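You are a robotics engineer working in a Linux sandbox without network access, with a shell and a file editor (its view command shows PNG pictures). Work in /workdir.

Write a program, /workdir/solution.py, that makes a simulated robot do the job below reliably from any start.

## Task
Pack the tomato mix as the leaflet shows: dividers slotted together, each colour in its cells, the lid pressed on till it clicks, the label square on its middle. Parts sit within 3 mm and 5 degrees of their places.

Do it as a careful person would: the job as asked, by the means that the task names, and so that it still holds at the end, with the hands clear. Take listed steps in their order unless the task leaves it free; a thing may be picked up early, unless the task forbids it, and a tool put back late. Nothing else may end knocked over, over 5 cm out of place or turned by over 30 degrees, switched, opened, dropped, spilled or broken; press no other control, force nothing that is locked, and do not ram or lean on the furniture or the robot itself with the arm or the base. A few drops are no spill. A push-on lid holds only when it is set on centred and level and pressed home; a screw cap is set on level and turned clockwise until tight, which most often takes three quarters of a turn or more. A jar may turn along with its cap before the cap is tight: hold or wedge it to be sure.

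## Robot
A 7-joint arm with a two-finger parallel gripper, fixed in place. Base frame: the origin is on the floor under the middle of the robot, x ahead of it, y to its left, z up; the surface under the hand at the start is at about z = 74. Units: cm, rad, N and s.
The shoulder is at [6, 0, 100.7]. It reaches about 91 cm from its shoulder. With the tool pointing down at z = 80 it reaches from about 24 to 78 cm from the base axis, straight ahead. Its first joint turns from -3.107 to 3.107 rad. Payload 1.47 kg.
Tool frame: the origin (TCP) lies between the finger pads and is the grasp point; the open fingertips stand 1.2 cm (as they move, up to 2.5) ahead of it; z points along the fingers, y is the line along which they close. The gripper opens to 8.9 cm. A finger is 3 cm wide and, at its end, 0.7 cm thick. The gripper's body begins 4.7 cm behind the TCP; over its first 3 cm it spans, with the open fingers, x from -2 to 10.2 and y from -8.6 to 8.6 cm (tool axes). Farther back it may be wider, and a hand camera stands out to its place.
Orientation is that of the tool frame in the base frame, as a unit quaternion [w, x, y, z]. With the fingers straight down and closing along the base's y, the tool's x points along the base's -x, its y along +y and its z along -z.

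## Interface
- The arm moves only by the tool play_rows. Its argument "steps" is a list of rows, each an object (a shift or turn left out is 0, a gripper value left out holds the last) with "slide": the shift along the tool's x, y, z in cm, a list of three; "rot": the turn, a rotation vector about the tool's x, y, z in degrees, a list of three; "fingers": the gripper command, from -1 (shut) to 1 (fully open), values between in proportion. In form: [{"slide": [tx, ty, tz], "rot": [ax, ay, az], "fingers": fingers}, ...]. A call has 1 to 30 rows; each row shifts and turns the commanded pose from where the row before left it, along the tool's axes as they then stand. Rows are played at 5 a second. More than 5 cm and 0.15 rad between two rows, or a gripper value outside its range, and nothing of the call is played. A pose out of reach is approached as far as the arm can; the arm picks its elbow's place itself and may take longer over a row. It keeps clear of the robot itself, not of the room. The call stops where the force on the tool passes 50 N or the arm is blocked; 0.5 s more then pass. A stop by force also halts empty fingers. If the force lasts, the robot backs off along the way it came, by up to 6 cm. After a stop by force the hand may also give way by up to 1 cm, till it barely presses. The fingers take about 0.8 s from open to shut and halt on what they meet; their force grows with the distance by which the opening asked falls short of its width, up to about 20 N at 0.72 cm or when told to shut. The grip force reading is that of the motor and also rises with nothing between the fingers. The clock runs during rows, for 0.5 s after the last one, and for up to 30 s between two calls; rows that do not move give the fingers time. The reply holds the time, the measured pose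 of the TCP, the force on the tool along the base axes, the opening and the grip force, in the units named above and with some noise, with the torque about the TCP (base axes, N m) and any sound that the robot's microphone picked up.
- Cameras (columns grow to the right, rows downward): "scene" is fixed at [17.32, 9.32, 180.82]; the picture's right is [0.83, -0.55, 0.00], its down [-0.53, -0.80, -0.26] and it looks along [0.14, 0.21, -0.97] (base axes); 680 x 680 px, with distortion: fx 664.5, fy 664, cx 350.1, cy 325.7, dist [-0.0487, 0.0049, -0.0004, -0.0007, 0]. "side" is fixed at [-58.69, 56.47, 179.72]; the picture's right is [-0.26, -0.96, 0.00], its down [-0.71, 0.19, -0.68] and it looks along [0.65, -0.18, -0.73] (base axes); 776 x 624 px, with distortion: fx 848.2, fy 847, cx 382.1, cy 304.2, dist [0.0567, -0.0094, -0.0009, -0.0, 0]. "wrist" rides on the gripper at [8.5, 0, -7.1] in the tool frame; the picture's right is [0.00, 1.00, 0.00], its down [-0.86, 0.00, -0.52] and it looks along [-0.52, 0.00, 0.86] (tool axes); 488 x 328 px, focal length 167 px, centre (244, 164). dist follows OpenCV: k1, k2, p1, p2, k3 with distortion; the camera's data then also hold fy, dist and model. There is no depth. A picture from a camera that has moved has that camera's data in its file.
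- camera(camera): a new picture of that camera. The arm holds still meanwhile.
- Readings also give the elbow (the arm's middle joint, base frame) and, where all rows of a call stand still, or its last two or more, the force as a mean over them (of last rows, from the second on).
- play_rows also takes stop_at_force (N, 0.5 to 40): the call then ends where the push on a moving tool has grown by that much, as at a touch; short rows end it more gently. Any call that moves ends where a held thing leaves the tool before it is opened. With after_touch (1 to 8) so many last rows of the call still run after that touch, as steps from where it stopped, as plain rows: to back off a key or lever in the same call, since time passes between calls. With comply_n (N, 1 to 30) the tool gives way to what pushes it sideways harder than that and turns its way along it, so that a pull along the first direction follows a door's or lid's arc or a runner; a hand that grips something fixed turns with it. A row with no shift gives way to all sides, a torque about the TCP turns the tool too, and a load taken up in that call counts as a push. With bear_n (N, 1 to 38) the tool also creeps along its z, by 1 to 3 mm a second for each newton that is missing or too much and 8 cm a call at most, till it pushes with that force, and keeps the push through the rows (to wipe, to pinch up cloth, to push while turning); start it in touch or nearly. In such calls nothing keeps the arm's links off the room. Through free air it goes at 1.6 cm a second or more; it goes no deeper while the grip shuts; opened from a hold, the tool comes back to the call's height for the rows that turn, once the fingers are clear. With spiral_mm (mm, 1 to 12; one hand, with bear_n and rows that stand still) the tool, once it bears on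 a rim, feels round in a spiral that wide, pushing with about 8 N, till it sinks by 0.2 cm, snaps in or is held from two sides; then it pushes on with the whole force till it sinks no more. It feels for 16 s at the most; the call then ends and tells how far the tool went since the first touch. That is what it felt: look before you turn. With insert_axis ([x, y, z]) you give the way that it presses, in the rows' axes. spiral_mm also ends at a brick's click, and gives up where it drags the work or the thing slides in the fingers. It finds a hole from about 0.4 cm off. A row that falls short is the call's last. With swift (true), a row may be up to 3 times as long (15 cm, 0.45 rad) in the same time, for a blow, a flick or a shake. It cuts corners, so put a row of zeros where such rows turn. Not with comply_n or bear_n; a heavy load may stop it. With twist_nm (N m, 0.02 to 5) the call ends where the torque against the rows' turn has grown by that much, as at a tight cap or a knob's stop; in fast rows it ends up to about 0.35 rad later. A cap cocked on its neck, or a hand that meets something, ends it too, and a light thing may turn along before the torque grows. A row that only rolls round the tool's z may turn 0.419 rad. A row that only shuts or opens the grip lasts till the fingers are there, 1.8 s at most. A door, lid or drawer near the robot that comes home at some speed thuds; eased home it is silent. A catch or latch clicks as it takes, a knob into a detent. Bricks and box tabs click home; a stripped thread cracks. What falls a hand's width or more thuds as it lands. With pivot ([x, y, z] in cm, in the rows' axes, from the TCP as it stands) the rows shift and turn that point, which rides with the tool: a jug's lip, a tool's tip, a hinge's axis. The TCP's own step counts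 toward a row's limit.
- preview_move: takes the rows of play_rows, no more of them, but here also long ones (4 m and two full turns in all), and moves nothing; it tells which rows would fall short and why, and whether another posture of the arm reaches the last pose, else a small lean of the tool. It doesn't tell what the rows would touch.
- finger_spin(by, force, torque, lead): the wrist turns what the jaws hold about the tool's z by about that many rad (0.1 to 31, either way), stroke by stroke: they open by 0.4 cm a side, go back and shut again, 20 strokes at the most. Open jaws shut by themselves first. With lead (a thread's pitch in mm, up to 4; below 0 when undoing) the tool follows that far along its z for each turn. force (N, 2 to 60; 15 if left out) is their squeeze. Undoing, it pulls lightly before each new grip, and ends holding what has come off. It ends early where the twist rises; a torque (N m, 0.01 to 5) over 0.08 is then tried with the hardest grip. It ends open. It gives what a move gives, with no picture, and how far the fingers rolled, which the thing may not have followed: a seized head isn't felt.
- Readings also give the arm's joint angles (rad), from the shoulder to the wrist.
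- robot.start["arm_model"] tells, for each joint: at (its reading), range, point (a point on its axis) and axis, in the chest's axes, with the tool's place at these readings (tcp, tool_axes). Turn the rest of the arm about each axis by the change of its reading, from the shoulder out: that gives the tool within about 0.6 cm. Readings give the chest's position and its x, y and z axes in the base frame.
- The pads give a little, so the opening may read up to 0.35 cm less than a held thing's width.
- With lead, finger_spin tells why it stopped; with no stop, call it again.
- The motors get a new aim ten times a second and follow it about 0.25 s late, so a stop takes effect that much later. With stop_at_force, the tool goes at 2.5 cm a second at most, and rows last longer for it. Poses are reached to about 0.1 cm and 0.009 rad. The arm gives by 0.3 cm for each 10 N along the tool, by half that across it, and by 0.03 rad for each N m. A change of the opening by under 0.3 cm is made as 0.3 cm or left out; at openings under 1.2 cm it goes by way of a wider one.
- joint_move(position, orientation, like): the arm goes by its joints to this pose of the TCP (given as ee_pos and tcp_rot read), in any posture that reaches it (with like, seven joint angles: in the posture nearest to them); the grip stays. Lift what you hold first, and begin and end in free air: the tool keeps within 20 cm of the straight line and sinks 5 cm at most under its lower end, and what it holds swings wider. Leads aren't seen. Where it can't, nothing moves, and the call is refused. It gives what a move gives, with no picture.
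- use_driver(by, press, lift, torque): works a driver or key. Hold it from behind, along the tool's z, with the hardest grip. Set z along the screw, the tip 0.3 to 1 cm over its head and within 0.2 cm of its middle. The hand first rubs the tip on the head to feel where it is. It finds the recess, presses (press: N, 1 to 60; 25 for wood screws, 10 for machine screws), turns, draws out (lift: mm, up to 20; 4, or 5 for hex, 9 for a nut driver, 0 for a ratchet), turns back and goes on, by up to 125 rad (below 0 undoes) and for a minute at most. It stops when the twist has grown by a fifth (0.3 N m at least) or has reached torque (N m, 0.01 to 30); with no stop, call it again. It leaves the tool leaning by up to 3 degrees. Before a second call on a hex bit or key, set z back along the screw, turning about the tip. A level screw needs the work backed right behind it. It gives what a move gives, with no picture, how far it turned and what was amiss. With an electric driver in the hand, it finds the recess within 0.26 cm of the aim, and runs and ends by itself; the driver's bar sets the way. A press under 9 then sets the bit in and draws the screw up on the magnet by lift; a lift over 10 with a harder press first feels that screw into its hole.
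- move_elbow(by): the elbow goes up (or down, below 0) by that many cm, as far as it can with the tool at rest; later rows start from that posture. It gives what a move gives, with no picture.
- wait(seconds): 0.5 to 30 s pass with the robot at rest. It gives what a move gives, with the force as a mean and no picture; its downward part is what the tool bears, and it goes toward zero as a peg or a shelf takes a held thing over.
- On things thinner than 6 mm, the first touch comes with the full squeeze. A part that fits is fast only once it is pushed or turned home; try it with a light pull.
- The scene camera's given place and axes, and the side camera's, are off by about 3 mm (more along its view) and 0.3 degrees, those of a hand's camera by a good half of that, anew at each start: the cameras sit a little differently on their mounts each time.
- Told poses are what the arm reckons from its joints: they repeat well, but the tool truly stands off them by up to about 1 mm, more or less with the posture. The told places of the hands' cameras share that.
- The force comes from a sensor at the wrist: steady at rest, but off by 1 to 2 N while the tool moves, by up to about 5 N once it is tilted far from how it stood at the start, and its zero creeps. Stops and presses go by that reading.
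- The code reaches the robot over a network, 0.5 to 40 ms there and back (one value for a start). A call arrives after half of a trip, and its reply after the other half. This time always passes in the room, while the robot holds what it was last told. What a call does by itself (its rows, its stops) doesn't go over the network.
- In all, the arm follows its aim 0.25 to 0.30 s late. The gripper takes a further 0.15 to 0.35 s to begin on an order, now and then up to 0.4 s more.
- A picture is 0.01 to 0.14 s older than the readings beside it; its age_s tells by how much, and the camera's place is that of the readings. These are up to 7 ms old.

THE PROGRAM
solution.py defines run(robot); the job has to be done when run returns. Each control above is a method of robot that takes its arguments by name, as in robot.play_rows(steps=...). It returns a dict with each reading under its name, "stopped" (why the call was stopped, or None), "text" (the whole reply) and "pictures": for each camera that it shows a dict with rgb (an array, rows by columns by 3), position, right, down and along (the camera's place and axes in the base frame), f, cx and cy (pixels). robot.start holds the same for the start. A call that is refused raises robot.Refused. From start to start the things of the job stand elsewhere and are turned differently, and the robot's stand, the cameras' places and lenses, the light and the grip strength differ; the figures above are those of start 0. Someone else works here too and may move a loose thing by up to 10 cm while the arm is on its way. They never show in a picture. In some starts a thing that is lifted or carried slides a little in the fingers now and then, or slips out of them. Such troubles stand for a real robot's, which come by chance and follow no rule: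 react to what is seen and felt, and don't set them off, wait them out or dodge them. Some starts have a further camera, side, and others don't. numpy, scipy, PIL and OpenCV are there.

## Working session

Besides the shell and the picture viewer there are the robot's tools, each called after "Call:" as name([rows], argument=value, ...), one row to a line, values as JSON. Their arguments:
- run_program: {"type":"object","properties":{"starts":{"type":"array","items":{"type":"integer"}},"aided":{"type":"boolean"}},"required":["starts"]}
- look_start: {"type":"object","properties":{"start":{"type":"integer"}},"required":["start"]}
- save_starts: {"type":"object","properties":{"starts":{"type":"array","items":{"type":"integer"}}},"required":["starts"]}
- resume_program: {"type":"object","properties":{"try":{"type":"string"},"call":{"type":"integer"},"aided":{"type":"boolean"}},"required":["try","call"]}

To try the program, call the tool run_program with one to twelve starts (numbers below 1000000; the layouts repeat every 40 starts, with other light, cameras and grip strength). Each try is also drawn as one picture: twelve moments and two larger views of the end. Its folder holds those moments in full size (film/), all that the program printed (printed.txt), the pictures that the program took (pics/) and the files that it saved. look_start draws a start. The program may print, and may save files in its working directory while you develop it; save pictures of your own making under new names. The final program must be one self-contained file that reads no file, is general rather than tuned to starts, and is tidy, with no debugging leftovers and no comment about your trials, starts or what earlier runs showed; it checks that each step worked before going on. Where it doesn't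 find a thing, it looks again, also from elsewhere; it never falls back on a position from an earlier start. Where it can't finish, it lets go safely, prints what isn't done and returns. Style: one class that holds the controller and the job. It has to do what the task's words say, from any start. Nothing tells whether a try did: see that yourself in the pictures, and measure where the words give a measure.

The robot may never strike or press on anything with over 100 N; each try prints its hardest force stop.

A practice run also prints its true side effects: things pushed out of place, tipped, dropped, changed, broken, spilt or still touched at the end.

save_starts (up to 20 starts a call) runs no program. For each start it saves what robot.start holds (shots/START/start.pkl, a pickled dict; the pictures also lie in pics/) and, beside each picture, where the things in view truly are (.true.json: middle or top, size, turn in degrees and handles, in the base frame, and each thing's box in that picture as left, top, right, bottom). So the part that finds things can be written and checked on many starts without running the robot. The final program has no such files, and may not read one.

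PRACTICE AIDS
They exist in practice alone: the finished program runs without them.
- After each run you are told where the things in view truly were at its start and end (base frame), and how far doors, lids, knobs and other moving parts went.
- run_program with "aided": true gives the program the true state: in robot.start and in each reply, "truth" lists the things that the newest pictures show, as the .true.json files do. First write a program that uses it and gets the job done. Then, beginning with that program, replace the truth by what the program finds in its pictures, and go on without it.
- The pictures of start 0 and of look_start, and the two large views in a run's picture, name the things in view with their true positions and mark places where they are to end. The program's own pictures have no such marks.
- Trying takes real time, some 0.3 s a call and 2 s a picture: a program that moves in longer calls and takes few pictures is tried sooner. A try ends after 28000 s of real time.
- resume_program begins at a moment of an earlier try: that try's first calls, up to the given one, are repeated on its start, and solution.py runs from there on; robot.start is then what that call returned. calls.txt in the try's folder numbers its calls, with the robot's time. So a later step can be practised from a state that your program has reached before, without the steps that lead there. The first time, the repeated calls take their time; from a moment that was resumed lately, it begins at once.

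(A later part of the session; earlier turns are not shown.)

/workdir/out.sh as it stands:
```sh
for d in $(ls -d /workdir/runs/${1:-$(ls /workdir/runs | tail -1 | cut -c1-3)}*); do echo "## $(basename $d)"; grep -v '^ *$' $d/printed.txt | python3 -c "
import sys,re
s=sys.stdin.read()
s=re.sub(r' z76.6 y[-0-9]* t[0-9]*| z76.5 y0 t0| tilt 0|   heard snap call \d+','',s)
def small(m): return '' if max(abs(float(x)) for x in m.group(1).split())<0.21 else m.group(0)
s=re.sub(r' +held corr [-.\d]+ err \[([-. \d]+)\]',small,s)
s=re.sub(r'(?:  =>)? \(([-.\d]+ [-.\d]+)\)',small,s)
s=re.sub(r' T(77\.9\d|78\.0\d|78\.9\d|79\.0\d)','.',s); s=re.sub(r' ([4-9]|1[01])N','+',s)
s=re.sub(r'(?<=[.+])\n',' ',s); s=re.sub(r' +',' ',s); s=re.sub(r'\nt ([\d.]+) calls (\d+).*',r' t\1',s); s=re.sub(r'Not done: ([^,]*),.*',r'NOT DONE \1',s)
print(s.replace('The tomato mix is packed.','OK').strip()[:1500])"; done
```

Call:
run_program(starts=[80,81,82,83,86,87,88,89,92,94,95,96], aided=true)

```text
start 80: the program ran to its end; ended at 471 s after 333 calls; force stops 0; side effects: none; picture: runs/064_start80/film.png
truly, at the start (base frame, cm): long divider middle [56.3, 10.7, 76.1], turned -56.0 degrees; short divider middle [46.3, 4.0, 76.1], turned -56.0 degrees; short divider middle [49.7, 6.3, 76.1], turned -56.0 degrees; short divider middle [53.0, 8.5, 76.1], turned -56.0 degrees; cocktail tomato middle [20.3, 42.6, 76.0], turned -126.0 degrees; cocktail tomato middle [22.9, 57.6, 76.0], turned -79.0 degrees; cocktail tomato middle [10.8, 41.2, 76.0], turned -32.0 degrees; cocktail tomato middle [24.3, 48.1, 76.0], turned 15.0 degrees; cocktail tomato middle [28.4, 53.6, 76.0], turned 62.0 degrees; cocktail tomato middle [14.8, 46.6, 76.0], turned 109.0 degrees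; cocktail tomato middle [18.9, 52.1, 76.0], turned 156.0 degrees; cocktail tomato middle [16.3, 37.1, 76.0], turned -157.0 degrees; tomato label middle [5.4, 62.8, 81.0], turned -64.0 degrees; domed lid middle [69.4, 31.2, 75.0], turned 141.0 degrees; divider rack middle [51.3, 7.4, 74.7], turned -56.0 degrees; cell punnet middle [37.5, 33.9, 76.6], turned -45.0 degrees
truly, at the end (base frame, cm): long divider middle [37.4, 34.2, 76.5], turned 135.0 degrees; short divider middle [34.0, 37.6, 76.5], turned 45.0 degrees; short divider middle [37.5, 34.2, 76.5], turned 45.0 degrees; short divider middle [40.9, 30.7, 76.5], turned 45.0 degrees; cocktail tomato middle [30.6, 37.5, 76.6], turned -153.0 degrees; cocktail tomato middle [44.4, 30.8, 76.6], turned -105.0 degrees; cocktail tomato middle [34.1, 40.9, 76.6], turned -66.0 degrees; cocktail tomato middle [41.0, 27.4, 76.6], turned -10.0 degrees; cocktail tomato middle [37.4, 30.9, 76.6], turned 46.0 degrees; cocktail tomato middle [37.4, 37.6, 76.6], turned 81.0 degrees; cocktail tomato middle [40.9, 34.2, 76.6], turned 120.0 degrees; cocktail tomato middle [34.1, 34.1, 76.6], turned 174.0 degrees; tomato label middle [37.5, 34.2, 80.0], turned -44.0 degrees; domed lid middle [37.5, 34.2, 79.0], turned -45.0 degrees; cell punnet middle [37.5, 34.2, 76.6], turned -45.0 degrees; pulp tray middle [19.6, 47.4, 74.7], turned -36.0 degrees
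r 71 lean 0 w 6.8 True 5N o4.56   held corr 0.00 err [-0.16  0.01 -0.03] tilt 0   held corr 0.00 err [-0.05  0.03 -0.04] tilt 0 T77.95   heard snap call 278

   label skew 0 pitch 20 [ 1.5  0.8  0.8  1.7 -1.7  1.7  0.8] [-0.05 -0.01  0.1 ] bent [0.06 0.14] true [0.04 0.61] punnet [0.05 0.01] true [0.04 0.05] seen [0.03 0.21]  => label (0.00 0.00 z80.0 y1 t0) lid (0.00 0.00 z79.0 y0 t0)
The tomato mix is packed.
t 470.9 calls 333 [0, 43, 67, 91, 116, 134, 152, 170, 188, 206, 224, 242, 260, 280]

start 81: the program ran to its end; ended at 440 s after 332 calls; force stops 0; side effects: none; picture: runs/064_start81/film.png
truly, at the start (base frame, cm): long divider middle [67.1, 12.2, 76.1], turned -53.0 degrees; short divider middle [57.5, 5.0, 76.1], turned -53.0 degrees; short divider middle [60.7, 7.4, 76.1], turned -53.0 degrees; short divider middle [63.9, 9.8, 76.1], turned -53.0 degrees; cocktail tomato middle [30.8, 48.7, 76.0], turned -143.0 degrees; cocktail tomato middle [37.6, 62.3, 76.0], turned -96.0 degrees; cocktail tomato middle [21.3, 50.0, 76.0], turned -49.0 degrees; cocktail tomato middle [36.2, 52.7, 76.0], turned -2.0 degrees; cocktail tomato middle [41.7, 56.8, 76.0], turned 45.0 degrees; cocktail tomato middle [26.7, 54.1, 76.0], turned 92.0 degrees; cocktail tomato middle [32.1, 58.2, 76.0], turned 139.0 degrees; cocktail tomato middle [25.3, 44.6, 76.0], turned -174.0 degrees; tomato label middle [25.7, 73.5, 81.0], turned -53.0 degrees; domed lid middle [78.1, 22.5, 75.0], turned 142.0 degrees; cell punnet middle [48.1, 37.5, 76.6], turned -45.0 degrees; pulp tray middle [31.5, 53.4, 74.7], turned -53.0 degrees
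truly, at the end (base frame, cm): long divider middle [48.1, 37.6, 76.5], turned -45.0 degrees; short divider middle [44.7, 41.0, 76.5], turned 45.0 degrees; short divider middle [48.1, 37.6, 76.5], turned 45.0 degrees; short divider middle [51.5, 34.2, 76.5], turned 45.0 degrees; cocktail tomato middle [41.3, 40.9, 76.6], turned -164.0 degrees; cocktail tomato middle [54.9, 34.2, 76.6], turned -114.0 degrees; cocktail tomato middle [44.8, 44.2, 76.6], turned -76.0 degrees; cocktail tomato middle [51.5, 30.8, 76.6], turned -22.0 degrees; cocktail tomato middle [48.0, 34.1, 76.6], turned 34.0 degrees; cocktail tomato middle [48.3, 40.9, 76.6], turned 69.0 degrees; cocktail tomato middle [51.5, 37.6, 76.6], turned 114.0 degrees; cocktail tomato middle [44.8, 37.7, 76.6], turned 161.0 degrees; tomato label middle [48.0, 37.6, 80.0], turned -45.0 degrees; domed lid middle [48.1, 37.6, 79.0], turned 135.0 degrees; cell punnet middle [48.1, 37.6, 76.6], turned -45.0 degrees; pulp tray middle [31.5, 53.4, 74.7], turned -53.0 degrees
lean 20 w 6.8 True 6N o4.67   held corr 0.00 err [ 0.05 -0.    0.09] tilt 0   held corr 0.00 err [-0.03 -0.02  0.05] tilt 0 T78.07   heard snap call 277

   label skew 0 pitch 20 [ 1.6  0.6 -0.   1.7 -1.8  0.9  0.7] [-0.02 -0.06  0.1 ] bent [ 0.1  -0.01] true [0.03 0.52] punnet [0.01 0.07] true [0.03 0.1 ] seen [0.02 0.2 ]  => label (-0.07 -0.07 z80.0 y0 t0) lid (0.00 0.00 z79.0 y0 t0)
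The tomato mix is packed.
t 440.5 calls 332 [0, 43, 67, 91, 115, 133, 151, 169, 187, 205, 223, 241, 259, 279]

start 82: the program ran to its end; ended at 460 s after 339 calls; force stops 0; side effects: none; picture: runs/064_start82/film.png
truly, at the start (base frame, cm): long divider middle [55.8, -23.7, 76.1], turned -121.0 degrees; short divider middle [45.5, -17.5, 76.1], turned -121.0 degrees; short divider middle [48.9, -19.6, 76.1], turned -121.0 degrees; short divider middle [52.4, -21.7, 76.1], turned -121.0 degrees; cocktail tomato middle [53.2, 28.9, 76.0], turned -178.0 degrees; cocktail tomato middle [66.5, 36.2, 76.0], turned -131.0 degrees; cocktail tomato middle [46.1, 35.4, 76.0], turned -84.0 degrees; cocktail tomato middle [59.9, 29.2, 76.0], turned -37.0 degrees; cocktail tomato middle [66.7, 29.4, 76.0], turned 10.0 degrees; cocktail tomato middle [52.9, 35.7, 76.0], turned 57.0 degrees; cocktail tomato middle [59.7, 35.9, 76.0], turned 104.0 degrees; cocktail tomato middle [46.4, 28.6, 76.0], turned 151.0 degrees; tomato label middle [45.3, 51.3, 81.0], turned -89.0 degrees; domed lid middle [70.3, -9.5, 75.0], turned 80.0 degrees; cell punnet middle [55.5, 7.5, 76.6], turned -90.0 degrees; divider rack middle [50.6, -20.6, 74.7], turned -121.0 degrees
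truly, at the end (base frame, cm): long divider middle [55.6, 7.6, 76.5], turned -90.0 degrees; short divider middle [55.6, 12.5, 76.5], turned -180.0 degrees; short divider middle [55.6, 7.6, 76.5], turned -180.0 degrees; short divider middle [55.6, 2.8, 76.5], turned -180.0 degrees; cocktail tomato middle [53.1, 14.7, 76.6], turned 146.0 degrees; cocktail tomato middle [57.8, 0.4, 76.6], turned -161.0 degrees; cocktail tomato middle [57.9, 14.8, 76.6], turned -125.0 degrees; cocktail tomato middle [53.0, 0.4, 76.6], turned -77.0 degrees; cocktail tomato middle [53.1, 5.3, 76.6], turned -15.0 degrees; cocktail tomato middle [57.9, 10.0, 76.6], turned 21.0 degrees; cocktail tomato middle [57.9, 5.2, 76.6], turned 77.0 degrees; cocktail tomato middle [53.2, 9.9, 76.6], turned 112.0 degrees; tomato label middle [55.7, 7.6, 80.0], turned -89.0 degrees; domed lid middle [55.6, 7.6, 79.0], turned 90.0 degrees; cell punnet middle [55.6, 7.6, 76.6], turned -90.0 degrees; pulp tray middle [56.4, 32.4, 74.7], turned -88.0 degrees
.8 True 5N o4.65   held corr 0.00 err [ 0.1  -0.01  0.03] tilt 0   held corr 0.00 err [ 0.14 -0.06  0.2 ] tilt 0 T78.51 T78.74 T78.24   heard snap call 284

   label skew 0 pitch 20 [ 1.4  0.5 -0.   2.  -1.5  1.2  0.8] [0.04 0.08 0.1 ] bent [0.17 0.16] true [0.11 0.46] punnet [0.08 0.1 ] true [ 0.01 -0.04] seen [-0.01  0.07]  => label (0.00 0.10 z80.0 y1 t0) lid (0.00 0.00 z79.0 y0 t0)
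The tomato mix is packed.
t 459.6 calls 339 [0, 43, 67, 91, 115, 133, 151, 169, 187, 205, 223, 241, 259, 286]

start 83: the program ran to its end; ended at 439 s after 334 calls; force stops 0; side effects: none; picture: runs/064_start83/film.png
truly, at the start (base frame, cm): long divider middle [45.4, -33.9, 76.1], turned -82.0 degrees; short divider middle [33.5, -35.6, 76.1], turned -82.0 degrees; short divider middle [37.5, -35.0, 76.1], turned -82.0 degrees; short divider middle [41.4, -34.4, 76.1], turned -82.0 degrees; cocktail tomato middle [43.1, 12.1, 76.0], turned -175.0 degrees; cocktail tomato middle [56.0, 20.1, 76.0], turned -128.0 degrees; cocktail tomato middle [35.7, 18.3, 76.0], turned -81.0 degrees; cocktail tomato middle [49.9, 12.7, 76.0], turned -34.0 degrees; cocktail tomato middle [56.6, 13.3, 76.0], turned 13.0 degrees; cocktail tomato middle [42.5, 18.9, 76.0], turned 60.0 degrees; cocktail tomato middle [49.3, 19.5, 76.0], turned 107.0 degrees; cocktail tomato middle [36.3, 11.5, 76.0], turned 154.0 degrees; tomato label middle [55.0, 29.7, 81.0], turned -70.0 degrees; domed lid middle [58.9, -30.4, 75.0], turned -90.0 degrees; cell punnet middle [45.5, -7.5, 76.6], turned -90.0 degrees; pulp tray middle [46.2, 15.8, 74.7], turned -85.0 degrees
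truly, at the end (base frame, cm): long divider middle [45.7, -7.6, 76.5], turned -90.0 degrees; short divider middle [45.6, -12.4, 76.5], turned 0.0 degrees; short divider middle [45.7, -2.7, 76.5], turned 0.0 degrees; short divider middle [45.7, -7.6, 76.5], turned 0.0 degrees; cocktail tomato middle [43.4, -0.4, 76.6], turned 170.0 degrees; cocktail tomato middle [47.9, -14.8, 76.6], turned -141.0 degrees; cocktail tomato middle [47.8, -0.5, 76.6], turned -104.0 degrees; cocktail tomato middle [43.1, -14.7, 76.6], turned -49.0 degrees; cocktail tomato middle [43.2, -9.9, 76.6], turned 4.0 degrees; cocktail tomato middle [48.0, -5.3, 76.6], turned 40.0 degrees; cocktail tomato middle [48.1, -9.9, 76.6], turned 80.0 degrees; cocktail tomato middle [43.2, -5.2, 76.6], turned 136.0 degrees; tomato label middle [45.7, -7.5, 80.0], turned -90.0 degrees; domed lid middle [45.6, -7.5, 79.0], turned -90.0 degrees; cell punnet middle [45.6, -7.5, 76.6], turned -90.0 degrees; pulp tray middle [46.2, 15.8, 74.7], turned -85.0 degrees
an 0 w 6.8 True 5N o4.68   held corr 0.00 err [ 0.11 -0.07  0.08] tilt 0   held corr 0.00 err [ 0.03 -0.06  0.11] tilt 1 T78.03   heard snap call 277

   label skew 0 pitch 20 [ 0.8  0.4 -0.   2.7  0.4 -1.2 -1.6] [ 0.04 -0.04  0.1 ] bent [0.03 0.09] true [-0.06  0.59] punnet [0.01 0.02] true [-0.06  0.09] seen [-0.    0.17]  => label (-0.00 0.10 z80.0 y0 t0) lid (0.00 0.00 z79.0 y0 t0)
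The tomato mix is packed.
t 439.4 calls 333 [0, 43, 67, 91, 115, 133, 151, 169, 187, 205, 223, 241, 259, 279]

start 86: the program ran to its end; ended at 448 s after 332 calls; force stops 0; side effects: none; picture: runs/064_start86/film.png
truly, at the start (base frame, cm): long divider middle [52.0, 20.8, 76.1], turned -14.0 degrees; short divider middle [49.1, 9.2, 76.1], turned -14.0 degrees; short divider middle [50.1, 13.1, 76.1], turned -14.0 degrees; short divider middle [51.0, 17.0, 76.1], turned -14.0 degrees; cocktail tomato middle [14.8, 47.1, 76.0], turned -133.0 degrees; cocktail tomato middle [19.0, 61.7, 76.0], turned -86.0 degrees; cocktail tomato middle [5.2, 46.8, 76.0], turned -39.0 degrees; cocktail tomato middle [19.4, 52.1, 76.0], turned 8.0 degrees; cocktail tomato middle [24.0, 57.1, 76.0], turned 55.0 degrees; cocktail tomato middle [9.8, 51.7, 76.0], turned 102.0 degrees; cocktail tomato middle [14.4, 56.7, 76.0], turned 149.0 degrees; cocktail tomato middle [10.2, 42.1, 76.0], turned -164.0 degrees; tomato label middle [13.5, 69.1, 81.0], turned -14.0 degrees; domed lid middle [46.9, 48.8, 75.0], turned -43.0 degrees; cell punnet middle [33.9, 37.5, 76.6], turned -45.0 degrees; divider rack middle [50.6, 15.0, 74.7], turned -14.0 degrees
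truly, at the end (base frame, cm): long divider middle [34.0, 37.6, 76.5], turned 135.0 degrees; short divider middle [30.6, 41.0, 76.5], turned 45.0 degrees; short divider middle [37.5, 34.2, 76.5], turned 45.0 degrees; short divider middle [34.0, 37.6, 76.5], turned 45.0 degrees; cocktail tomato middle [27.4, 41.0, 76.6], turned -173.0 degrees; cocktail tomato middle [40.8, 34.1, 76.6], turned -119.0 degrees; cocktail tomato middle [30.7, 44.4, 76.6], turned -86.0 degrees; cocktail tomato middle [37.4, 30.8, 76.6], turned -29.0 degrees; cocktail tomato middle [34.1, 34.1, 76.6], turned 28.0 degrees; cocktail tomato middle [34.1, 40.9, 76.6], turned 61.0 degrees; cocktail tomato middle [37.5, 37.5, 76.6], turned 118.0 degrees; cocktail tomato middle [30.7, 37.5, 76.6], turned 151.0 degrees; tomato label middle [34.1, 37.6, 80.0], turned -45.0 degrees; domed lid middle [34.0, 37.6, 79.0], turned -45.0 degrees; cell punnet middle [34.0, 37.6, 76.6], turned -45.0 degrees; pulp tray middle [14.6, 51.9, 74.7], turned -43.0 degrees
 64 lean 0 w 6.8 True 5N o4.68   held corr 0.00 err [-0.08  0.04  0.17] tilt 0   held corr 0.00 err [-0.06 -0.06  0.07] tilt 0 T78.09   heard snap call 277

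   label skew 0 pitch 20 [ 1.6  0.6  0.   2.3  0.3 -1.  -1.6] [0.19 0.   0.1 ] bent [0.06 0.17] true [-0.21  0.53] punnet [0.06 0.05] true [-0.14  0.04] seen [0.05 0.19]  => label (0.07 0.07 z80.0 y0 t0) lid (0.00 0.00 z79.0 y0 t0)
The tomato mix is packed.
t 447.7 calls 332 [0, 43, 67, 91, 115, 133, 151, 169, 187, 205, 223, 241, 259, 279]

start 87: the program ran to its end; ended at 710 s after 473 calls; force stops 0; side effects: none; picture: runs/064_start87/film.png
truly, at the start (base frame, cm): long divider middle [57.8, -25.3, 76.1], turned -96.0 degrees; short divider middle [45.9, -24.1, 76.1], turned -96.0 degrees; short divider middle [49.8, -24.5, 76.1], turned -96.0 degrees; short divider middle [53.8, -24.9, 76.1], turned -96.0 degrees; cocktail tomato middle [51.0, 26.4, 76.0], turned -179.0 degrees; cocktail tomato middle [64.5, 33.4, 76.0], turned -132.0 degrees; cocktail tomato middle [44.1, 33.1, 76.0], turned -85.0 degrees; cocktail tomato middle [57.8, 26.5, 76.0], turned -38.0 degrees; cocktail tomato middle [64.6, 26.6, 76.0], turned 9.0 degrees; cocktail tomato middle [50.9, 33.2, 76.0], turned 56.0 degrees; cocktail tomato middle [57.7, 33.3, 76.0], turned 103.0 degrees; cocktail tomato middle [44.2, 26.3, 76.0], turned 150.0 degrees; tomato label middle [47.0, 52.0, 81.0], turned -118.0 degrees; domed lid middle [80.5, -17.4, 75.0], turned 91.0 degrees; cell punnet middle [55.5, 7.5, 76.6], turned -90.0 degrees; pulp tray middle [54.3, 29.9, 74.7], turned -89.0 degrees
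truly, at the end (base frame, cm): long divider middle [55.6, 7.7, 76.5], turned 90.0 degrees; short divider middle [55.7, 12.5, 76.5], turned 0.0 degrees; short divider middle [55.7, 7.6, 76.5], turned 180.0 degrees; short divider middle [55.6, 2.8, 76.5], turned 0.0 degrees; cocktail tomato middle [53.2, 14.8, 76.6], turned 146.0 degrees; cocktail tomato middle [57.9, 0.5, 76.6], turned -161.0 degrees; cocktail tomato middle [57.8, 14.8, 76.6], turned -127.0 degrees; cocktail tomato middle [53.1, 0.4, 76.6], turned -69.0 degrees; cocktail tomato middle [53.1, 5.2, 76.6], turned -15.0 degrees; cocktail tomato middle [58.0, 9.9, 76.6], turned 20.0 degrees; cocktail tomato middle [58.1, 5.2, 76.6], turned 76.0 degrees; cocktail tomato middle [53.1, 10.0, 76.6], turned 112.0 degrees; tomato label middle [55.7, 7.6, 80.0], turned -90.0 degrees; domed lid middle [55.7, 7.6, 79.0], turned -90.0 degrees; cell punnet middle [55.7, 7.6, 76.6], turned -90.0 degrees; pulp tray middle [54.3, 29.9, 74.7], turned -89.0 degrees
ean 0 w 6.8 True 19N o5.21   held corr 0.00 err [0.1  0.06 0.02] tilt 0   held corr 0.00 err [ 0.08  0.01 -0.04] tilt 0 T78.00   heard snap call 418

   label skew 0 pitch 20 [ 1.4  1.  -0.   1.1 -1.1  1.6  0.6] [-0.01  0.03  0.1 ] bent [0.06 0.13] true [-0.01  0.5 ] punnet [0.08 0.07] true [-0.01  0.  ] seen [-0.06  0.13]  => label (0.00 0.00 z80.0 y0 t0) lid (0.00 0.00 z79.0 y0 t0)
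The tomato mix is packed.
t 709.5 calls 473 [0, 43, 123, 194, 223, 241, 259, 277, 295, 313, 331, 349, 367, 420]

start 88: the program ran to its end; ended at 477 s after 354 calls; force stops 0; side effects: none; picture: runs/064_start88/film.png
truly, at the start (base frame, cm): long divider middle [75.7, 12.4, 76.1], turned -64.0 degrees; short divider middle [64.9, 7.1, 76.1], turned -64.0 degrees; short divider middle [68.5, 8.9, 76.1], turned -64.0 degrees; short divider middle [72.1, 10.6, 76.1], turned -64.0 degrees; cocktail tomato middle [36.2, 45.0, 76.0], turned -135.0 degrees; cocktail tomato middle [41.0, 59.5, 76.0], turned -88.0 degrees; cocktail tomato middle [26.6, 44.9, 76.0], turned -41.0 degrees; cocktail tomato middle [41.0, 49.8, 76.0], turned 6.0 degrees; cocktail tomato middle [45.8, 54.7, 76.0], turned 53.0 degrees; cocktail tomato middle [31.4, 49.8, 76.0], turned 100.0 degrees; cocktail tomato middle [36.2, 54.6, 76.0], turned 147.0 degrees; cocktail tomato middle [31.5, 40.2, 76.0], turned -166.0 degrees; tomato label middle [35.7, 69.8, 81.0], turned -35.0 degrees; domed lid middle [89.4, 24.4, 75.0], turned -146.0 degrees; cell punnet middle [55.1, 37.5, 76.6], turned -45.0 degrees; divider rack middle [70.3, 9.8, 74.7], turned -64.0 degrees
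truly, at the end (base frame, cm): long divider middle [55.3, 37.5, 76.5], turned -45.0 degrees; short divider middle [51.9, 41.0, 76.5], turned 45.0 degrees; short divider middle [58.7, 34.1, 76.5], turned 45.0 degrees; short divider middle [55.3, 37.5, 76.5], turned 45.0 degrees; cocktail tomato middle [48.6, 40.7, 76.6], turned -143.0 degrees; cocktail tomato middle [62.0, 34.0, 76.6], turned -96.0 degrees; cocktail tomato middle [51.9, 44.2, 76.6], turned -67.0 degrees; cocktail tomato middle [58.6, 30.7, 76.6], turned -1.0 degrees; cocktail tomato middle [55.3, 34.1, 76.6], turned 45.0 degrees; cocktail tomato middle [55.2, 40.7, 76.6], turned 80.0 degrees; cocktail tomato middle [58.6, 37.5, 76.6], turned 130.0 degrees; cocktail tomato middle [52.0, 37.4, 76.6], turned -176.0 degrees; tomato label middle [55.4, 37.6, 80.0], turned -45.0 degrees; domed lid middle [55.3, 37.5, 79.0], turned 135.0 degrees; cell punnet middle [55.3, 37.5, 76.6], turned -45.0 degrees; pulp tray middle [36.2, 49.8, 74.7], turned -45.0 degrees
an 0 w 6.8 True 17N o5.21   held corr 0.00 err [-0.03  0.03 -0.03] tilt 0   held corr 0.00 err [-0.03 -0.04 -0.  ] tilt 0 T77.97   heard snap call 299

   label skew 0 pitch 20 [ 1.4  0.7 -0.   2.   0.5 -0.8 -1.8] [0.13 0.02 0.1 ] bent [-0.19  0.1 ] true [-0.29  0.53] punnet [0.02 0.06] true [-0.07  0.04] seen [-0.02  0.35]  => label (-0.00 0.14 z80.0 y0 t0) lid (0.00 0.00 z79.0 y0 t0)
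The tomato mix is packed.
t 477.4 calls 354 [0, 43, 75, 99, 123, 141, 159, 177, 195, 213, 231, 249, 267, 301]

start 89: the program ran to its end; ended at 733 s after 484 calls; force stops 0; side effects: none; picture: runs/064_start89/film.png
truly, at the start (base frame, cm): long divider middle [55.8, 21.9, 76.1], turned -29.0 degrees; short divider middle [50.0, 11.3, 76.1], turned -29.0 degrees; short divider middle [51.9, 14.8, 76.1], turned -29.0 degrees; short divider middle [53.9, 18.4, 76.1], turned -29.0 degrees; cocktail tomato middle [15.4, 57.8, 76.0], turned -133.0 degrees; cocktail tomato middle [19.7, 72.4, 76.0], turned -86.0 degrees; cocktail tomato middle [5.7, 57.5, 76.0], turned -39.0 degrees; cocktail tomato middle [20.0, 62.8, 76.0], turned 8.0 degrees; cocktail tomato middle [24.7, 67.7, 76.0], turned 55.0 degrees; cocktail tomato middle [10.4, 62.5, 76.0], turned 102.0 degrees; cocktail tomato middle [15.1, 67.4, 76.0], turned 149.0 degrees; cocktail tomato middle [10.7, 52.9, 76.0], turned -164.0 degrees; tomato label middle [6.4, 72.1, 81.0], turned -23.0 degrees; domed lid middle [61.2, 32.2, 75.0], turned -45.0 degrees; cell punnet middle [33.9, 44.6, 76.6], turned -45.0 degrees; divider rack middle [52.9, 16.6, 74.7], turned -29.0 degrees
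truly, at the end (base frame, cm): long divider middle [34.0, 44.7, 76.5], turned 135.0 degrees; short divider middle [34.0, 44.7, 76.5], turned 45.0 degrees; short divider middle [37.4, 41.3, 76.5], turned 45.0 degrees; short divider middle [30.6, 48.1, 76.5], turned 45.0 degrees; cocktail tomato middle [27.3, 47.8, 76.6], turned -176.0 degrees; cocktail tomato middle [40.6, 41.3, 76.6], turned -123.0 degrees; cocktail tomato middle [30.6, 51.4, 76.6], turned -87.0 degrees; cocktail tomato middle [37.3, 37.8, 76.6], turned -32.0 degrees; cocktail tomato middle [34.0, 41.3, 76.6], turned 24.0 degrees; cocktail tomato middle [34.1, 48.0, 76.6], turned 60.0 degrees; cocktail tomato middle [37.4, 44.7, 76.6], turned 118.0 degrees; cocktail tomato middle [30.6, 44.6, 76.6], turned 150.0 degrees; tomato label middle [34.0, 44.6, 80.0], turned -45.0 degrees; domed lid middle [34.0, 44.7, 79.0], turned 135.0 degrees; cell punnet middle [34.0, 44.7, 76.6], turned -45.0 degrees; pulp tray middle [15.2, 62.6, 74.7], turned -43.0 degrees
 lean 0 w 6.8 True 7N o4.60   held corr 0.00 err [ 0.21 -0.01  0.17] tilt 0   held corr 0.00 err [ 0.13 -0.06  0.06] tilt 0 T78.09   heard snap call 429

   label skew 0 pitch 20 [ 1.4  0.4  0.4  2.1 -2.3  0.8  0.9] [ 0.07 -0.03  0.1 ] bent [0.21 0.08] true [0.12 0.51] punnet [0.05 0.07] true [-0.02  0.08] seen [0.01 0.25]  => label (0.07 -0.07 z80.0 y0 t0) lid (0.00 0.00 z79.0 y0 t0)
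The tomato mix is packed.
t 732.6 calls 484 [0, 43, 67, 238, 267, 285, 303, 321, 339, 357, 375, 393, 411, 431]

start 92: the program ran to its end; ended at 592 s after 411 calls; force stops 0; side effects: none; picture: runs/064_start92/film.png
truly, at the start (base frame, cm): long divider middle [58.4, 9.1, 76.1], turned -65.0 degrees; short divider middle [47.5, 4.1, 76.1], turned -65.0 degrees; short divider middle [51.1, 5.7, 76.1], turned -65.0 degrees; short divider middle [54.7, 7.4, 76.1], turned -65.0 degrees; cocktail tomato middle [22.6, 48.2, 76.0], turned -137.0 degrees; cocktail tomato middle [27.9, 62.4, 76.0], turned -90.0 degrees; cocktail tomato middle [13.0, 48.6, 76.0], turned -43.0 degrees; cocktail tomato middle [27.6, 52.8, 76.0], turned 4.0 degrees; cocktail tomato middle [32.6, 57.5, 76.0], turned 51.0 degrees; cocktail tomato middle [18.0, 53.2, 76.0], turned 98.0 degrees; cocktail tomato middle [23.0, 57.8, 76.0], turned 145.0 degrees; cocktail tomato middle [17.6, 43.6, 76.0], turned -168.0 degrees; tomato label middle [16.6, 65.2, 81.0], turned -11.0 degrees; domed lid middle [63.1, 22.1, 75.0], turned -47.0 degrees; divider rack middle [52.9, 6.6, 74.7], turned -65.0 degrees; cell punnet middle [37.5, 33.9, 76.6], turned -45.0 degrees
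truly, at the end (base frame, cm): long divider middle [37.6, 34.0, 76.5], turned 135.0 degrees; short divider middle [41.1, 30.6, 76.5], turned 45.0 degrees; short divider middle [37.6, 34.0, 76.5], turned 45.0 degrees; short divider middle [34.2, 37.4, 76.5], turned 45.0 degrees; cocktail tomato middle [30.9, 37.3, 76.6], turned -169.0 degrees; cocktail tomato middle [44.3, 30.6, 76.6], turned -115.0 degrees; cocktail tomato middle [34.2, 40.7, 76.6], turned -73.0 degrees; cocktail tomato middle [41.0, 27.2, 76.6], turned -24.0 degrees; cocktail tomato middle [37.5, 30.5, 76.6], turned 36.0 degrees; cocktail tomato middle [37.8, 37.4, 76.6], turned 67.0 degrees; cocktail tomato middle [40.9, 33.9, 76.6], turned 121.0 degrees; cocktail tomato middle [34.3, 33.9, 76.6], turned 157.0 degrees; tomato label middle [37.6, 33.9, 80.0], turned -44.0 degrees; domed lid middle [37.6, 34.0, 79.0], turned 135.0 degrees; cell punnet middle [37.6, 34.0, 76.6], turned -45.0 degrees; pulp tray middle [22.8, 53.0, 74.7], turned -47.0 degrees
ean 0 w 6.8 True 5N o4.61   held corr 0.00 err [ 0.14 -0.05  0.03] tilt 0   held corr 0.00 err [ 0.19 -0.05  0.13] tilt 0 T78.03   heard snap call 356

   label skew 0 pitch 20 [ 1.4  0.5 -0.   2.5  0.1 -1.1 -1.6] [-0.06 -0.04  0.1 ] bent [0.09 0.02] true [0.08 0.5 ] punnet [0.03 0.08] true [0.   0.15] seen [-0.04  0.29]  => label (0.07 -0.07 z80.0 y1 t0) lid (0.00 0.00 z79.0 y0 t0)
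The tomato mix is packed.
t 592.2 calls 411 [0, 109, 138, 162, 194, 212, 230, 248, 266, 284, 302, 320, 338, 358]

start 94: the program ran to its end; ended at 487 s after 346 calls; force stops 0; side effects: none; picture: runs/064_start94/film.png
truly, at the start (base frame, cm): long divider middle [68.4, 18.5, 76.1], turned -35.0 degrees; short divider middle [61.5, 8.7, 76.1], turned -35.0 degrees; short divider middle [63.8, 12.0, 76.1], turned -35.0 degrees; short divider middle [66.1, 15.2, 76.1], turned -35.0 degrees; cocktail tomato middle [33.8, 50.4, 76.0], turned -135.0 degrees; cocktail tomato middle [38.6, 64.8, 76.0], turned -88.0 degrees; cocktail tomato middle [24.1, 50.4, 76.0], turned -41.0 degrees; cocktail tomato middle [38.6, 55.2, 76.0], turned 6.0 degrees; cocktail tomato middle [43.4, 60.0, 76.0], turned 53.0 degrees; cocktail tomato middle [29.0, 55.2, 76.0], turned 100.0 degrees; cocktail tomato middle [33.8, 60.0, 76.0], turned 147.0 degrees; cocktail tomato middle [28.9, 45.6, 76.0], turned -166.0 degrees; tomato label middle [29.5, 71.5, 81.0], turned -23.0 degrees; domed lid middle [84.5, 32.7, 75.0], turned -20.0 degrees; divider rack middle [65.0, 13.6, 74.7], turned -35.0 degrees
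truly, at the end (base frame, cm): long divider middle [51.8, 41.0, 76.5], turned -45.0 degrees; short divider middle [48.4, 44.5, 76.5], turned 45.0 degrees; short divider middle [51.8, 41.0, 76.5], turned 45.0 degrees; short divider middle [55.2, 37.6, 76.5], turned 45.0 degrees; cocktail tomato middle [45.0, 44.5, 76.6], turned -151.0 degrees; cocktail tomato middle [58.5, 37.7, 76.6], turned -102.0 degrees; cocktail tomato middle [48.3, 47.8, 76.6], turned -59.0 degrees; cocktail tomato middle [55.2, 34.2, 76.6], turned -8.0 degrees; cocktail tomato middle [51.8, 37.6, 76.6], turned 47.0 degrees; cocktail tomato middle [51.8, 44.4, 76.6], turned 84.0 degrees; cocktail tomato middle [55.2, 41.0, 76.6], turned 124.0 degrees; cocktail tomato middle [48.3, 41.0, 76.6], turned 177.0 degrees; tomato label middle [51.9, 41.0, 80.0], turned -45.0 degrees; domed lid middle [51.8, 41.1, 79.0], turned -45.0 degrees; cell punnet middle [51.8, 41.1, 76.6], turned -45.0 degrees; pulp tray middle [33.8, 55.2, 74.7], turned -45.0 degrees
ean 0 w 6.8 True 27N o5.20   held corr 0.00 err [-0.08  0.03 -0.02] tilt 0   held corr 0.00 err [-0.03 -0.02 -0.01] tilt 0 T78.03   heard snap call 291

   label skew 0 pitch 20 [ 1.3  0.7 -0.   2.1  0.2 -0.9 -1.6] [-0.03 -0.05  0.1 ] bent [-0.05 -0.  ] true [-0.04  0.57] punnet [0.07 0.02] true [0.03 0.08] seen [0.14 0.35]  => label (0.14 -0.00 z80.0 y0 t0) lid (0.00 0.00 z79.0 y0 t0)
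The tomato mix is packed.
t 487.0 calls 346 [0, 43, 67, 91, 115, 133, 151, 169, 187, 205, 223, 241, 259, 293]

start 95: the program ran to its end; ended at 473 s after 333 calls; force stops 0; side effects: none; picture: runs/064_start95/film.png
truly, at the start (base frame, cm): long divider middle [57.7, 16.5, 76.1], turned -47.0 degrees; short divider middle [48.9, 8.4, 76.1], turned -47.0 degrees; short divider middle [51.8, 11.1, 76.1], turned -47.0 degrees; short divider middle [54.7, 13.8, 76.1], turned -47.0 degrees; cocktail tomato middle [22.4, 51.8, 76.0], turned -136.0 degrees; cocktail tomato middle [27.3, 66.2, 76.0], turned -89.0 degrees; cocktail tomato middle [12.7, 51.9, 76.0], turned -42.0 degrees; cocktail tomato middle [27.2, 56.5, 76.0], turned 5.0 degrees; cocktail tomato middle [32.1, 61.3, 76.0], turned 52.0 degrees; cocktail tomato middle [17.6, 56.7, 76.0], turned 99.0 degrees; cocktail tomato middle [22.5, 61.4, 76.0], turned 146.0 degrees; cocktail tomato middle [17.5, 47.0, 76.0], turned -167.0 degrees; tomato label middle [16.6, 74.3, 81.0], turned -40.0 degrees; domed lid middle [62.1, 30.1, 75.0], turned -52.0 degrees; pulp tray middle [22.4, 56.6, 74.7], turned -46.0 degrees; cell punnet middle [37.5, 41.0, 76.6], turned -45.0 degrees
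truly, at the end (base frame, cm): long divider middle [37.5, 41.2, 76.5], turned 135.0 degrees; short divider middle [34.1, 44.6, 76.5], turned 45.0 degrees; short divider middle [37.5, 41.2, 76.5], turned 45.0 degrees; short divider middle [40.9, 37.8, 76.5], turned 45.0 degrees; cocktail tomato middle [30.7, 44.6, 76.6], turned -166.0 degrees; cocktail tomato middle [44.3, 37.8, 76.6], turned -115.0 degrees; cocktail tomato middle [34.2, 48.0, 76.6], turned -79.0 degrees; cocktail tomato middle [40.9, 34.3, 76.6], turned -23.0 degrees; cocktail tomato middle [37.5, 37.7, 76.6], turned 31.0 degrees; cocktail tomato middle [37.6, 44.7, 76.6], turned 67.0 degrees; cocktail tomato middle [40.9, 41.0, 76.6], turned 115.0 degrees; cocktail tomato middle [34.1, 41.1, 76.6], turned 158.0 degrees; tomato label middle [37.5, 41.3, 80.0], turned -45.0 degrees; domed lid middle [37.5, 41.2, 79.0], turned 135.0 degrees; cell punnet middle [37.5, 41.2, 76.6], turned -45.0 degrees; pulp tray middle [22.4, 56.6, 74.7], turned -46.0 degrees
 lean 0 w 6.8 True 5N o4.63   held corr 0.00 err [ 0.12  0.04 -0.05] tilt 0   held corr 0.00 err [ 0.19 -0.04  0.03] tilt 0 T77.94   heard snap call 278

   label skew 0 pitch 20 [ 1.7  0.5  0.   1.8 -1.9  0.8  0.8] [0.02 0.15 0.1 ] bent [0.16 0.08] true [0.18 0.43] punnet [-0.01  0.07] true [-0.03 -0.07] seen [-0.07  0.18]  => label (-0.07 0.07 z80.0 y0 t0) lid (0.00 0.00 z79.0 y0 t0)
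The tomato mix is packed.
t 473.1 calls 333 [0, 43, 67, 91, 115, 133, 151, 169, 187, 205, 223, 241, 259, 280]

start 96: the program ran to its end; ended at 684 s after 465 calls; force stops 0; side effects: none; picture: runs/064_start96/film.png
truly, at the start (base frame, cm): long divider middle [46.6, -27.4, 76.1], turned -89.0 degrees; short divider middle [34.6, -27.5, 76.1], turned -89.0 degrees; short divider middle [38.6, -27.5, 76.1], turned -89.0 degrees; short divider middle [42.6, -27.4, 76.1], turned -89.0 degrees; cocktail tomato middle [41.2, 20.2, 76.0], turned 170.0 degrees; cocktail tomato middle [55.7, 24.6, 76.0], turned -143.0 degrees; cocktail tomato middle [35.6, 28.1, 76.0], turned -96.0 degrees; cocktail tomato middle [47.9, 19.0, 76.0], turned -49.0 degrees; cocktail tomato middle [54.6, 17.9, 76.0], turned -2.0 degrees; cocktail tomato middle [42.3, 26.9, 76.0], turned 45.0 degrees; cocktail tomato middle [49.0, 25.7, 76.0], turned 92.0 degrees; cocktail tomato middle [34.5, 21.4, 76.0], turned 139.0 degrees; tomato label middle [40.0, 41.8, 81.0], turned -106.0 degrees; domed lid middle [63.7, -37.7, 75.0], turned -128.0 degrees; pulp tray middle [45.1, 23.0, 74.7], turned -100.0 degrees; narrow label dispenser middle [45.5, 40.2, 77.6], turned -106.0 degrees
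truly, at the end (base frame, cm): long divider middle [45.7, -2.4, 76.5], turned -90.0 degrees; short divider middle [45.7, -7.2, 76.5], turned 0.0 degrees; short divider middle [45.7, -2.4, 76.5], turned 0.0 degrees; short divider middle [45.7, 2.5, 76.5], turned 0.0 degrees; cocktail tomato middle [43.1, 4.8, 76.6], turned 147.0 degrees; cocktail tomato middle [48.0, -9.5, 76.6], turned -174.0 degrees; cocktail tomato middle [47.9, 4.8, 76.6], turned -146.0 degrees; cocktail tomato middle [43.3, -9.5, 76.6], turned -71.0 degrees; cocktail tomato middle [43.3, -4.8, 76.6], turned -24.0 degrees; cocktail tomato middle [48.0, -0.1, 76.6], turned 4.0 degrees; cocktail tomato middle [48.1, -4.9, 76.6], turned 64.0 degrees; cocktail tomato middle [43.3, 0.0, 76.6], turned 109.0 degrees; tomato label middle [45.6, -2.4, 80.0], turned -90.0 degrees; domed lid middle [45.6, -2.4, 79.0], turned 90.0 degrees; cell punnet middle [45.6, -2.4, 76.6], turned -90.0 degrees; divider rack middle [40.7, -27.3, 74.7], turned -90.0 degrees
 lean 0 w 6.8 True 27N o5.20   held corr 0.00 err [-0.08 -0.03  0.01] tilt 0   held corr 0.00 err [-0.11  0.02 -0.06] tilt 0 T78.01   heard snap call 406

   label skew 0 pitch 20 [ 1.5  0.4 -0.   2.  -1.2  1.4  0.9] [-0.1  -0.02  0.1 ] bent [0.11 0.09] true [0.12 0.51] punnet [0.03 0.06] true [0.12 0.11] seen [-0.06  0.26]  => label (0.00 0.00 z80.0 y0 t0) lid (0.00 0.00 z79.0 y0 t0)
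The tomato mix is packed.
t 684.3 calls 465 [0, 43, 67, 134, 163, 181, 199, 217, 235, 253, 271, 289, 307, 408]
```

```bash
cd /workdir && sh out.sh | sed -E 's/label skew.*seen/ /' | cut -c1-420
```

```text
## 064_start80
.. .. .. .. ++++++++ lid r 71 lean 0 w 6.8 True+ o4.56.   [0.03 0.21] => label (0.00 0.00 z80.0 y1 t0) lid (0.00 0.00 z79.0 y0 t0)
OK t 470.9 calls 333 [0, 43, 67, 91, 116, 134, 152, 170, 188, 206, 224, 242, 260, 280]
## 064_start81
.. .. tilt 1.. .. ++++++ (0.21 0.07)++ lid r 75 lean 20 w 6.8 True+ o4.67.   [0.02 0.2 ] => label (-0.07 -0.07 z80.0 y0 t0) lid (0.00 0.00 z79.0 y0 t0)
OK t 440.5 calls 332 [0, 43, 67, 91, 115, 133, 151, 169, 187, 205, 223, 241, 259, 279]
## 064_start82
T78.39. .. => (-0.10 -0.04 z76.5 y1 t0)
.. .. ++++ (-0.02 -0.25)++++ (-0.08 -0.27)
 lid r 65 lean 0 w 6.8 True+ o4.65 T78.51 T78.74 T78.24
   [-0.01 0.07] => label (0.00 0.10 z80.0 y1 t0) lid (0.00 0.00 z79.0 y0 t0)
OK t 459.6 calls 339 [0, 43, 67, 91, 115, 133, 151, 169, 187, 205, 223, 241, 259, 286]
## 064_start83
.. .. .. . T77.89
++++++++ lid r 61 lean 0 w 6.8 True+ o4.68 tilt 1.   [-0. 0.17] => label (-0.00 0.10 z80.0 y0 t0) lid (0.00 0.00 z79.0 y0 t0)
OK t 439.4 calls 333 [0, 43, 67, 91, 115, 133, 151, 169, 187, 205, 223, 241, 259, 279]
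## 064_start86
.. .. .. .. => (0.08 0.06 z76.5 y0 t1)
++++++++ lid r 64 lean 0 w 6.8 True+ o4.68.   [0.05 0.19] => label (0.07 0.07 z80.0 y0 t0) lid (0.00 0.00 z79.0 y0 t0)
OK t 447.7 calls 332 [0, 43, 67, 91, 115, 133, 151, 169, 187, 205, 223, 241, 259, 279]
## 064_start87
.. short divider 1: it slipped out of the fingers
 MISHAP at call 52 log 10 [ 49.4 -11.4 85.9] [-0.3 0.1 0.1 2.3 -0. 0.8 0.8]
 turn_up_divider touch 0.54 stand_divider touch 1.5 tilt 1.. short divider 2: it slipped out of the fingers
 MISHAP at call 136 log 23 [ 50.2 -24.6 84.1] [-0.3 0.3 -0.2 2.1 0.1 0.8 1.1]
 turn_up_divider touch 0.5 stand_divider touch 1.32.. .. ++++++++ lid r 77 lean 38 w 7.6 False+ o5.02 tilt 1 rest_lid touch 1.2 lid r 50 lean 0 w 6.8 True 19N o5.21.   [-0.06 0.13] => label (0.00 0.00 z80.0 y0 t0) lid (0.00 0.00 z79.0 y0 t0)
OK t 709.5 calls 473 [0, 43, 123, 194, 223, 241, 259, 277, 295, 313, 331, 349, 367, 420]
## 064_start88
.. T80.93 T80.02.. .. .. => (0.15 0.03 z76.5 y-1 t0)
+ (0.28 -0.04)+ (0.23 0.04)++++ (0.20 -0.22)++ lid r 87 lean 45 w 6.8 False+ o4.68 rest_lid touch 1.1 lid r 62 lean 0 w 6.8 True 17N o5.21.   [-0.02 0.35] => label (-0.00 0.14 z80.0 y0 t0) lid (0.00 0.00 z79.0 y0 t0)
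OK t 477.4 calls 354 [0, 43, 75, 99, 123, 141, 159, 177, 195, 213, 231, 249, 267, 301]
## 064_start89
.. .. short divider 2: it slipped out of the fingers
 MISHAP at call 76 log 13 [44.5 22.6 86. ] [ 0.4 0.1 0.2 2.3 -0. 0.8 0.6]
short divider 2: it slipped out of the fingers
 MISHAP at call 124 log 22 [38. 28.6 86. ] [ 0.7 0. 0. 2.3 -0. 0.8 1.8]
 turn_up_divider touch 0.52 stand_divider touch 1.38short divider 2: it slipped out of the fingers
 MISHAP at call 179 log 31 [25.1 35.6 83.5] [ 1.2 0. -0.1 2.5 -0. 0.7 -1.3]
 turn_up_divider touch 0.53 stand_divider touch 1.46.. .. ++++++++ lid r 64 lean 0 w 6.8 True+ o4.60 held corr 0.00 err [ 0.21 -0.01 0.17].   [0.01 0.25] => label (0.07 -0.07 z80.0 y0 t0) lid (0.00 0.00 z79.0 y0 t0)
OK t 732.6 calls 484 [0, 43, 67, 238, 267, 285, 303, 321, 339, 357, 375, 393, 411, 431]
## 064_start92
long divider: it slipped out of the fingers
 MISHAP at call 28 log 7 [45.6 24. 86. ] [ 0.4 0.1 0.1 2.2 -0. 0.8 -0.4]
 stand_divider touch 1.8.. tilt 1.. .. tilt 1 T80.00 T81.53.. ++++++++ lid r 61 lean 0 w 6.8 True+ o4.61.   [-0.04 0.29] => label (0.07 -0.07 z80.0 y1 t0) lid (0.00 0.00 z79.0 y0 t0)
OK t 592.2 calls 411 [0, 109, 138, 162, 194, 212, 230, 248, 266, 284, 302, 320, 338, 358]
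## 064_start94
. T77.88
.. => (-0.01 0.02 z76.5 y0 t1)
. T77.88
. T77.88
+++ 12N++++ lid r 85 lean 45 w 7.6 False+ o4.92 rest_lid touch 1.13 lid r 61 lean 0 w 6.8 True 27N o5.20.   [0.14 0.35] => label (0.14 -0.00 z80.0 y0 t0) lid (0.00 0.00 z79.0 y0 t0)
OK t 487.0 calls 346 [0, 43, 67, 91, 115, 133, 151, 169, 187, 205, 223, 241, 259, 293]
## 064_start95
.. tilt 1.. .. .. ++++++++ lid r 64 lean 0 w 6.8 True+ o4.63.   [-0.07 0.18] => label (-0.07 0.07 z80.0 y0 t0) lid (0.00 0.00 z79.0 y0 t0)
OK t 473.1 calls 333 [0, 43, 67, 91, 115, 133, 151, 169, 187, 205, 223, 241, 259, 280]
## 064_start96
.. tilt 1.. short divider 2: it slipped out of the fingers
 MISHAP at call 76 log 13 [ 42.2 -14.6 86. ] [-0.3 -0.1 -0.1 2.5 -0. 0.8 0.4]
 turn_up_divider touch 0.49 stand_divider touch 1.44.. .. +++++ (-0.00 -0.21)+++ lid r 69 lean 0 w 6.8 True 25N o4.49lid: it slipped out of the fingers
 MISHAP at call 315 log 49 [ 62.9 -37.2 80.4] [-0.7 0.9 0.2 1.1 -0.2 1.1 -1.4]
 lid r 68 lean 0 w 6.8 True+ o4.60lid: it slipped out of the fingers
 MISHAP at call 348 log 56 [ 49.7 -23.4 84.2] [-0.5 0.3 -0. 2.1 0. 0.8 -0.8]
 lid r 53 lean 6 w 6.8 True+ o4.60 tilt 1 rest_lid touch 0.92 lid r 40 lean 0 w 6.8 True 27N o5.20.   [-0.06 0.26] => label (0.00 0.00 z80.0 y0 t0) lid (0.00 0.00 z79.0 y0 t0)
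OK t 684.3 calls 465 [0, 43, 67, 134, 163, 181, 199, 217, 235, 253, 271, 289, 307, 408]
```

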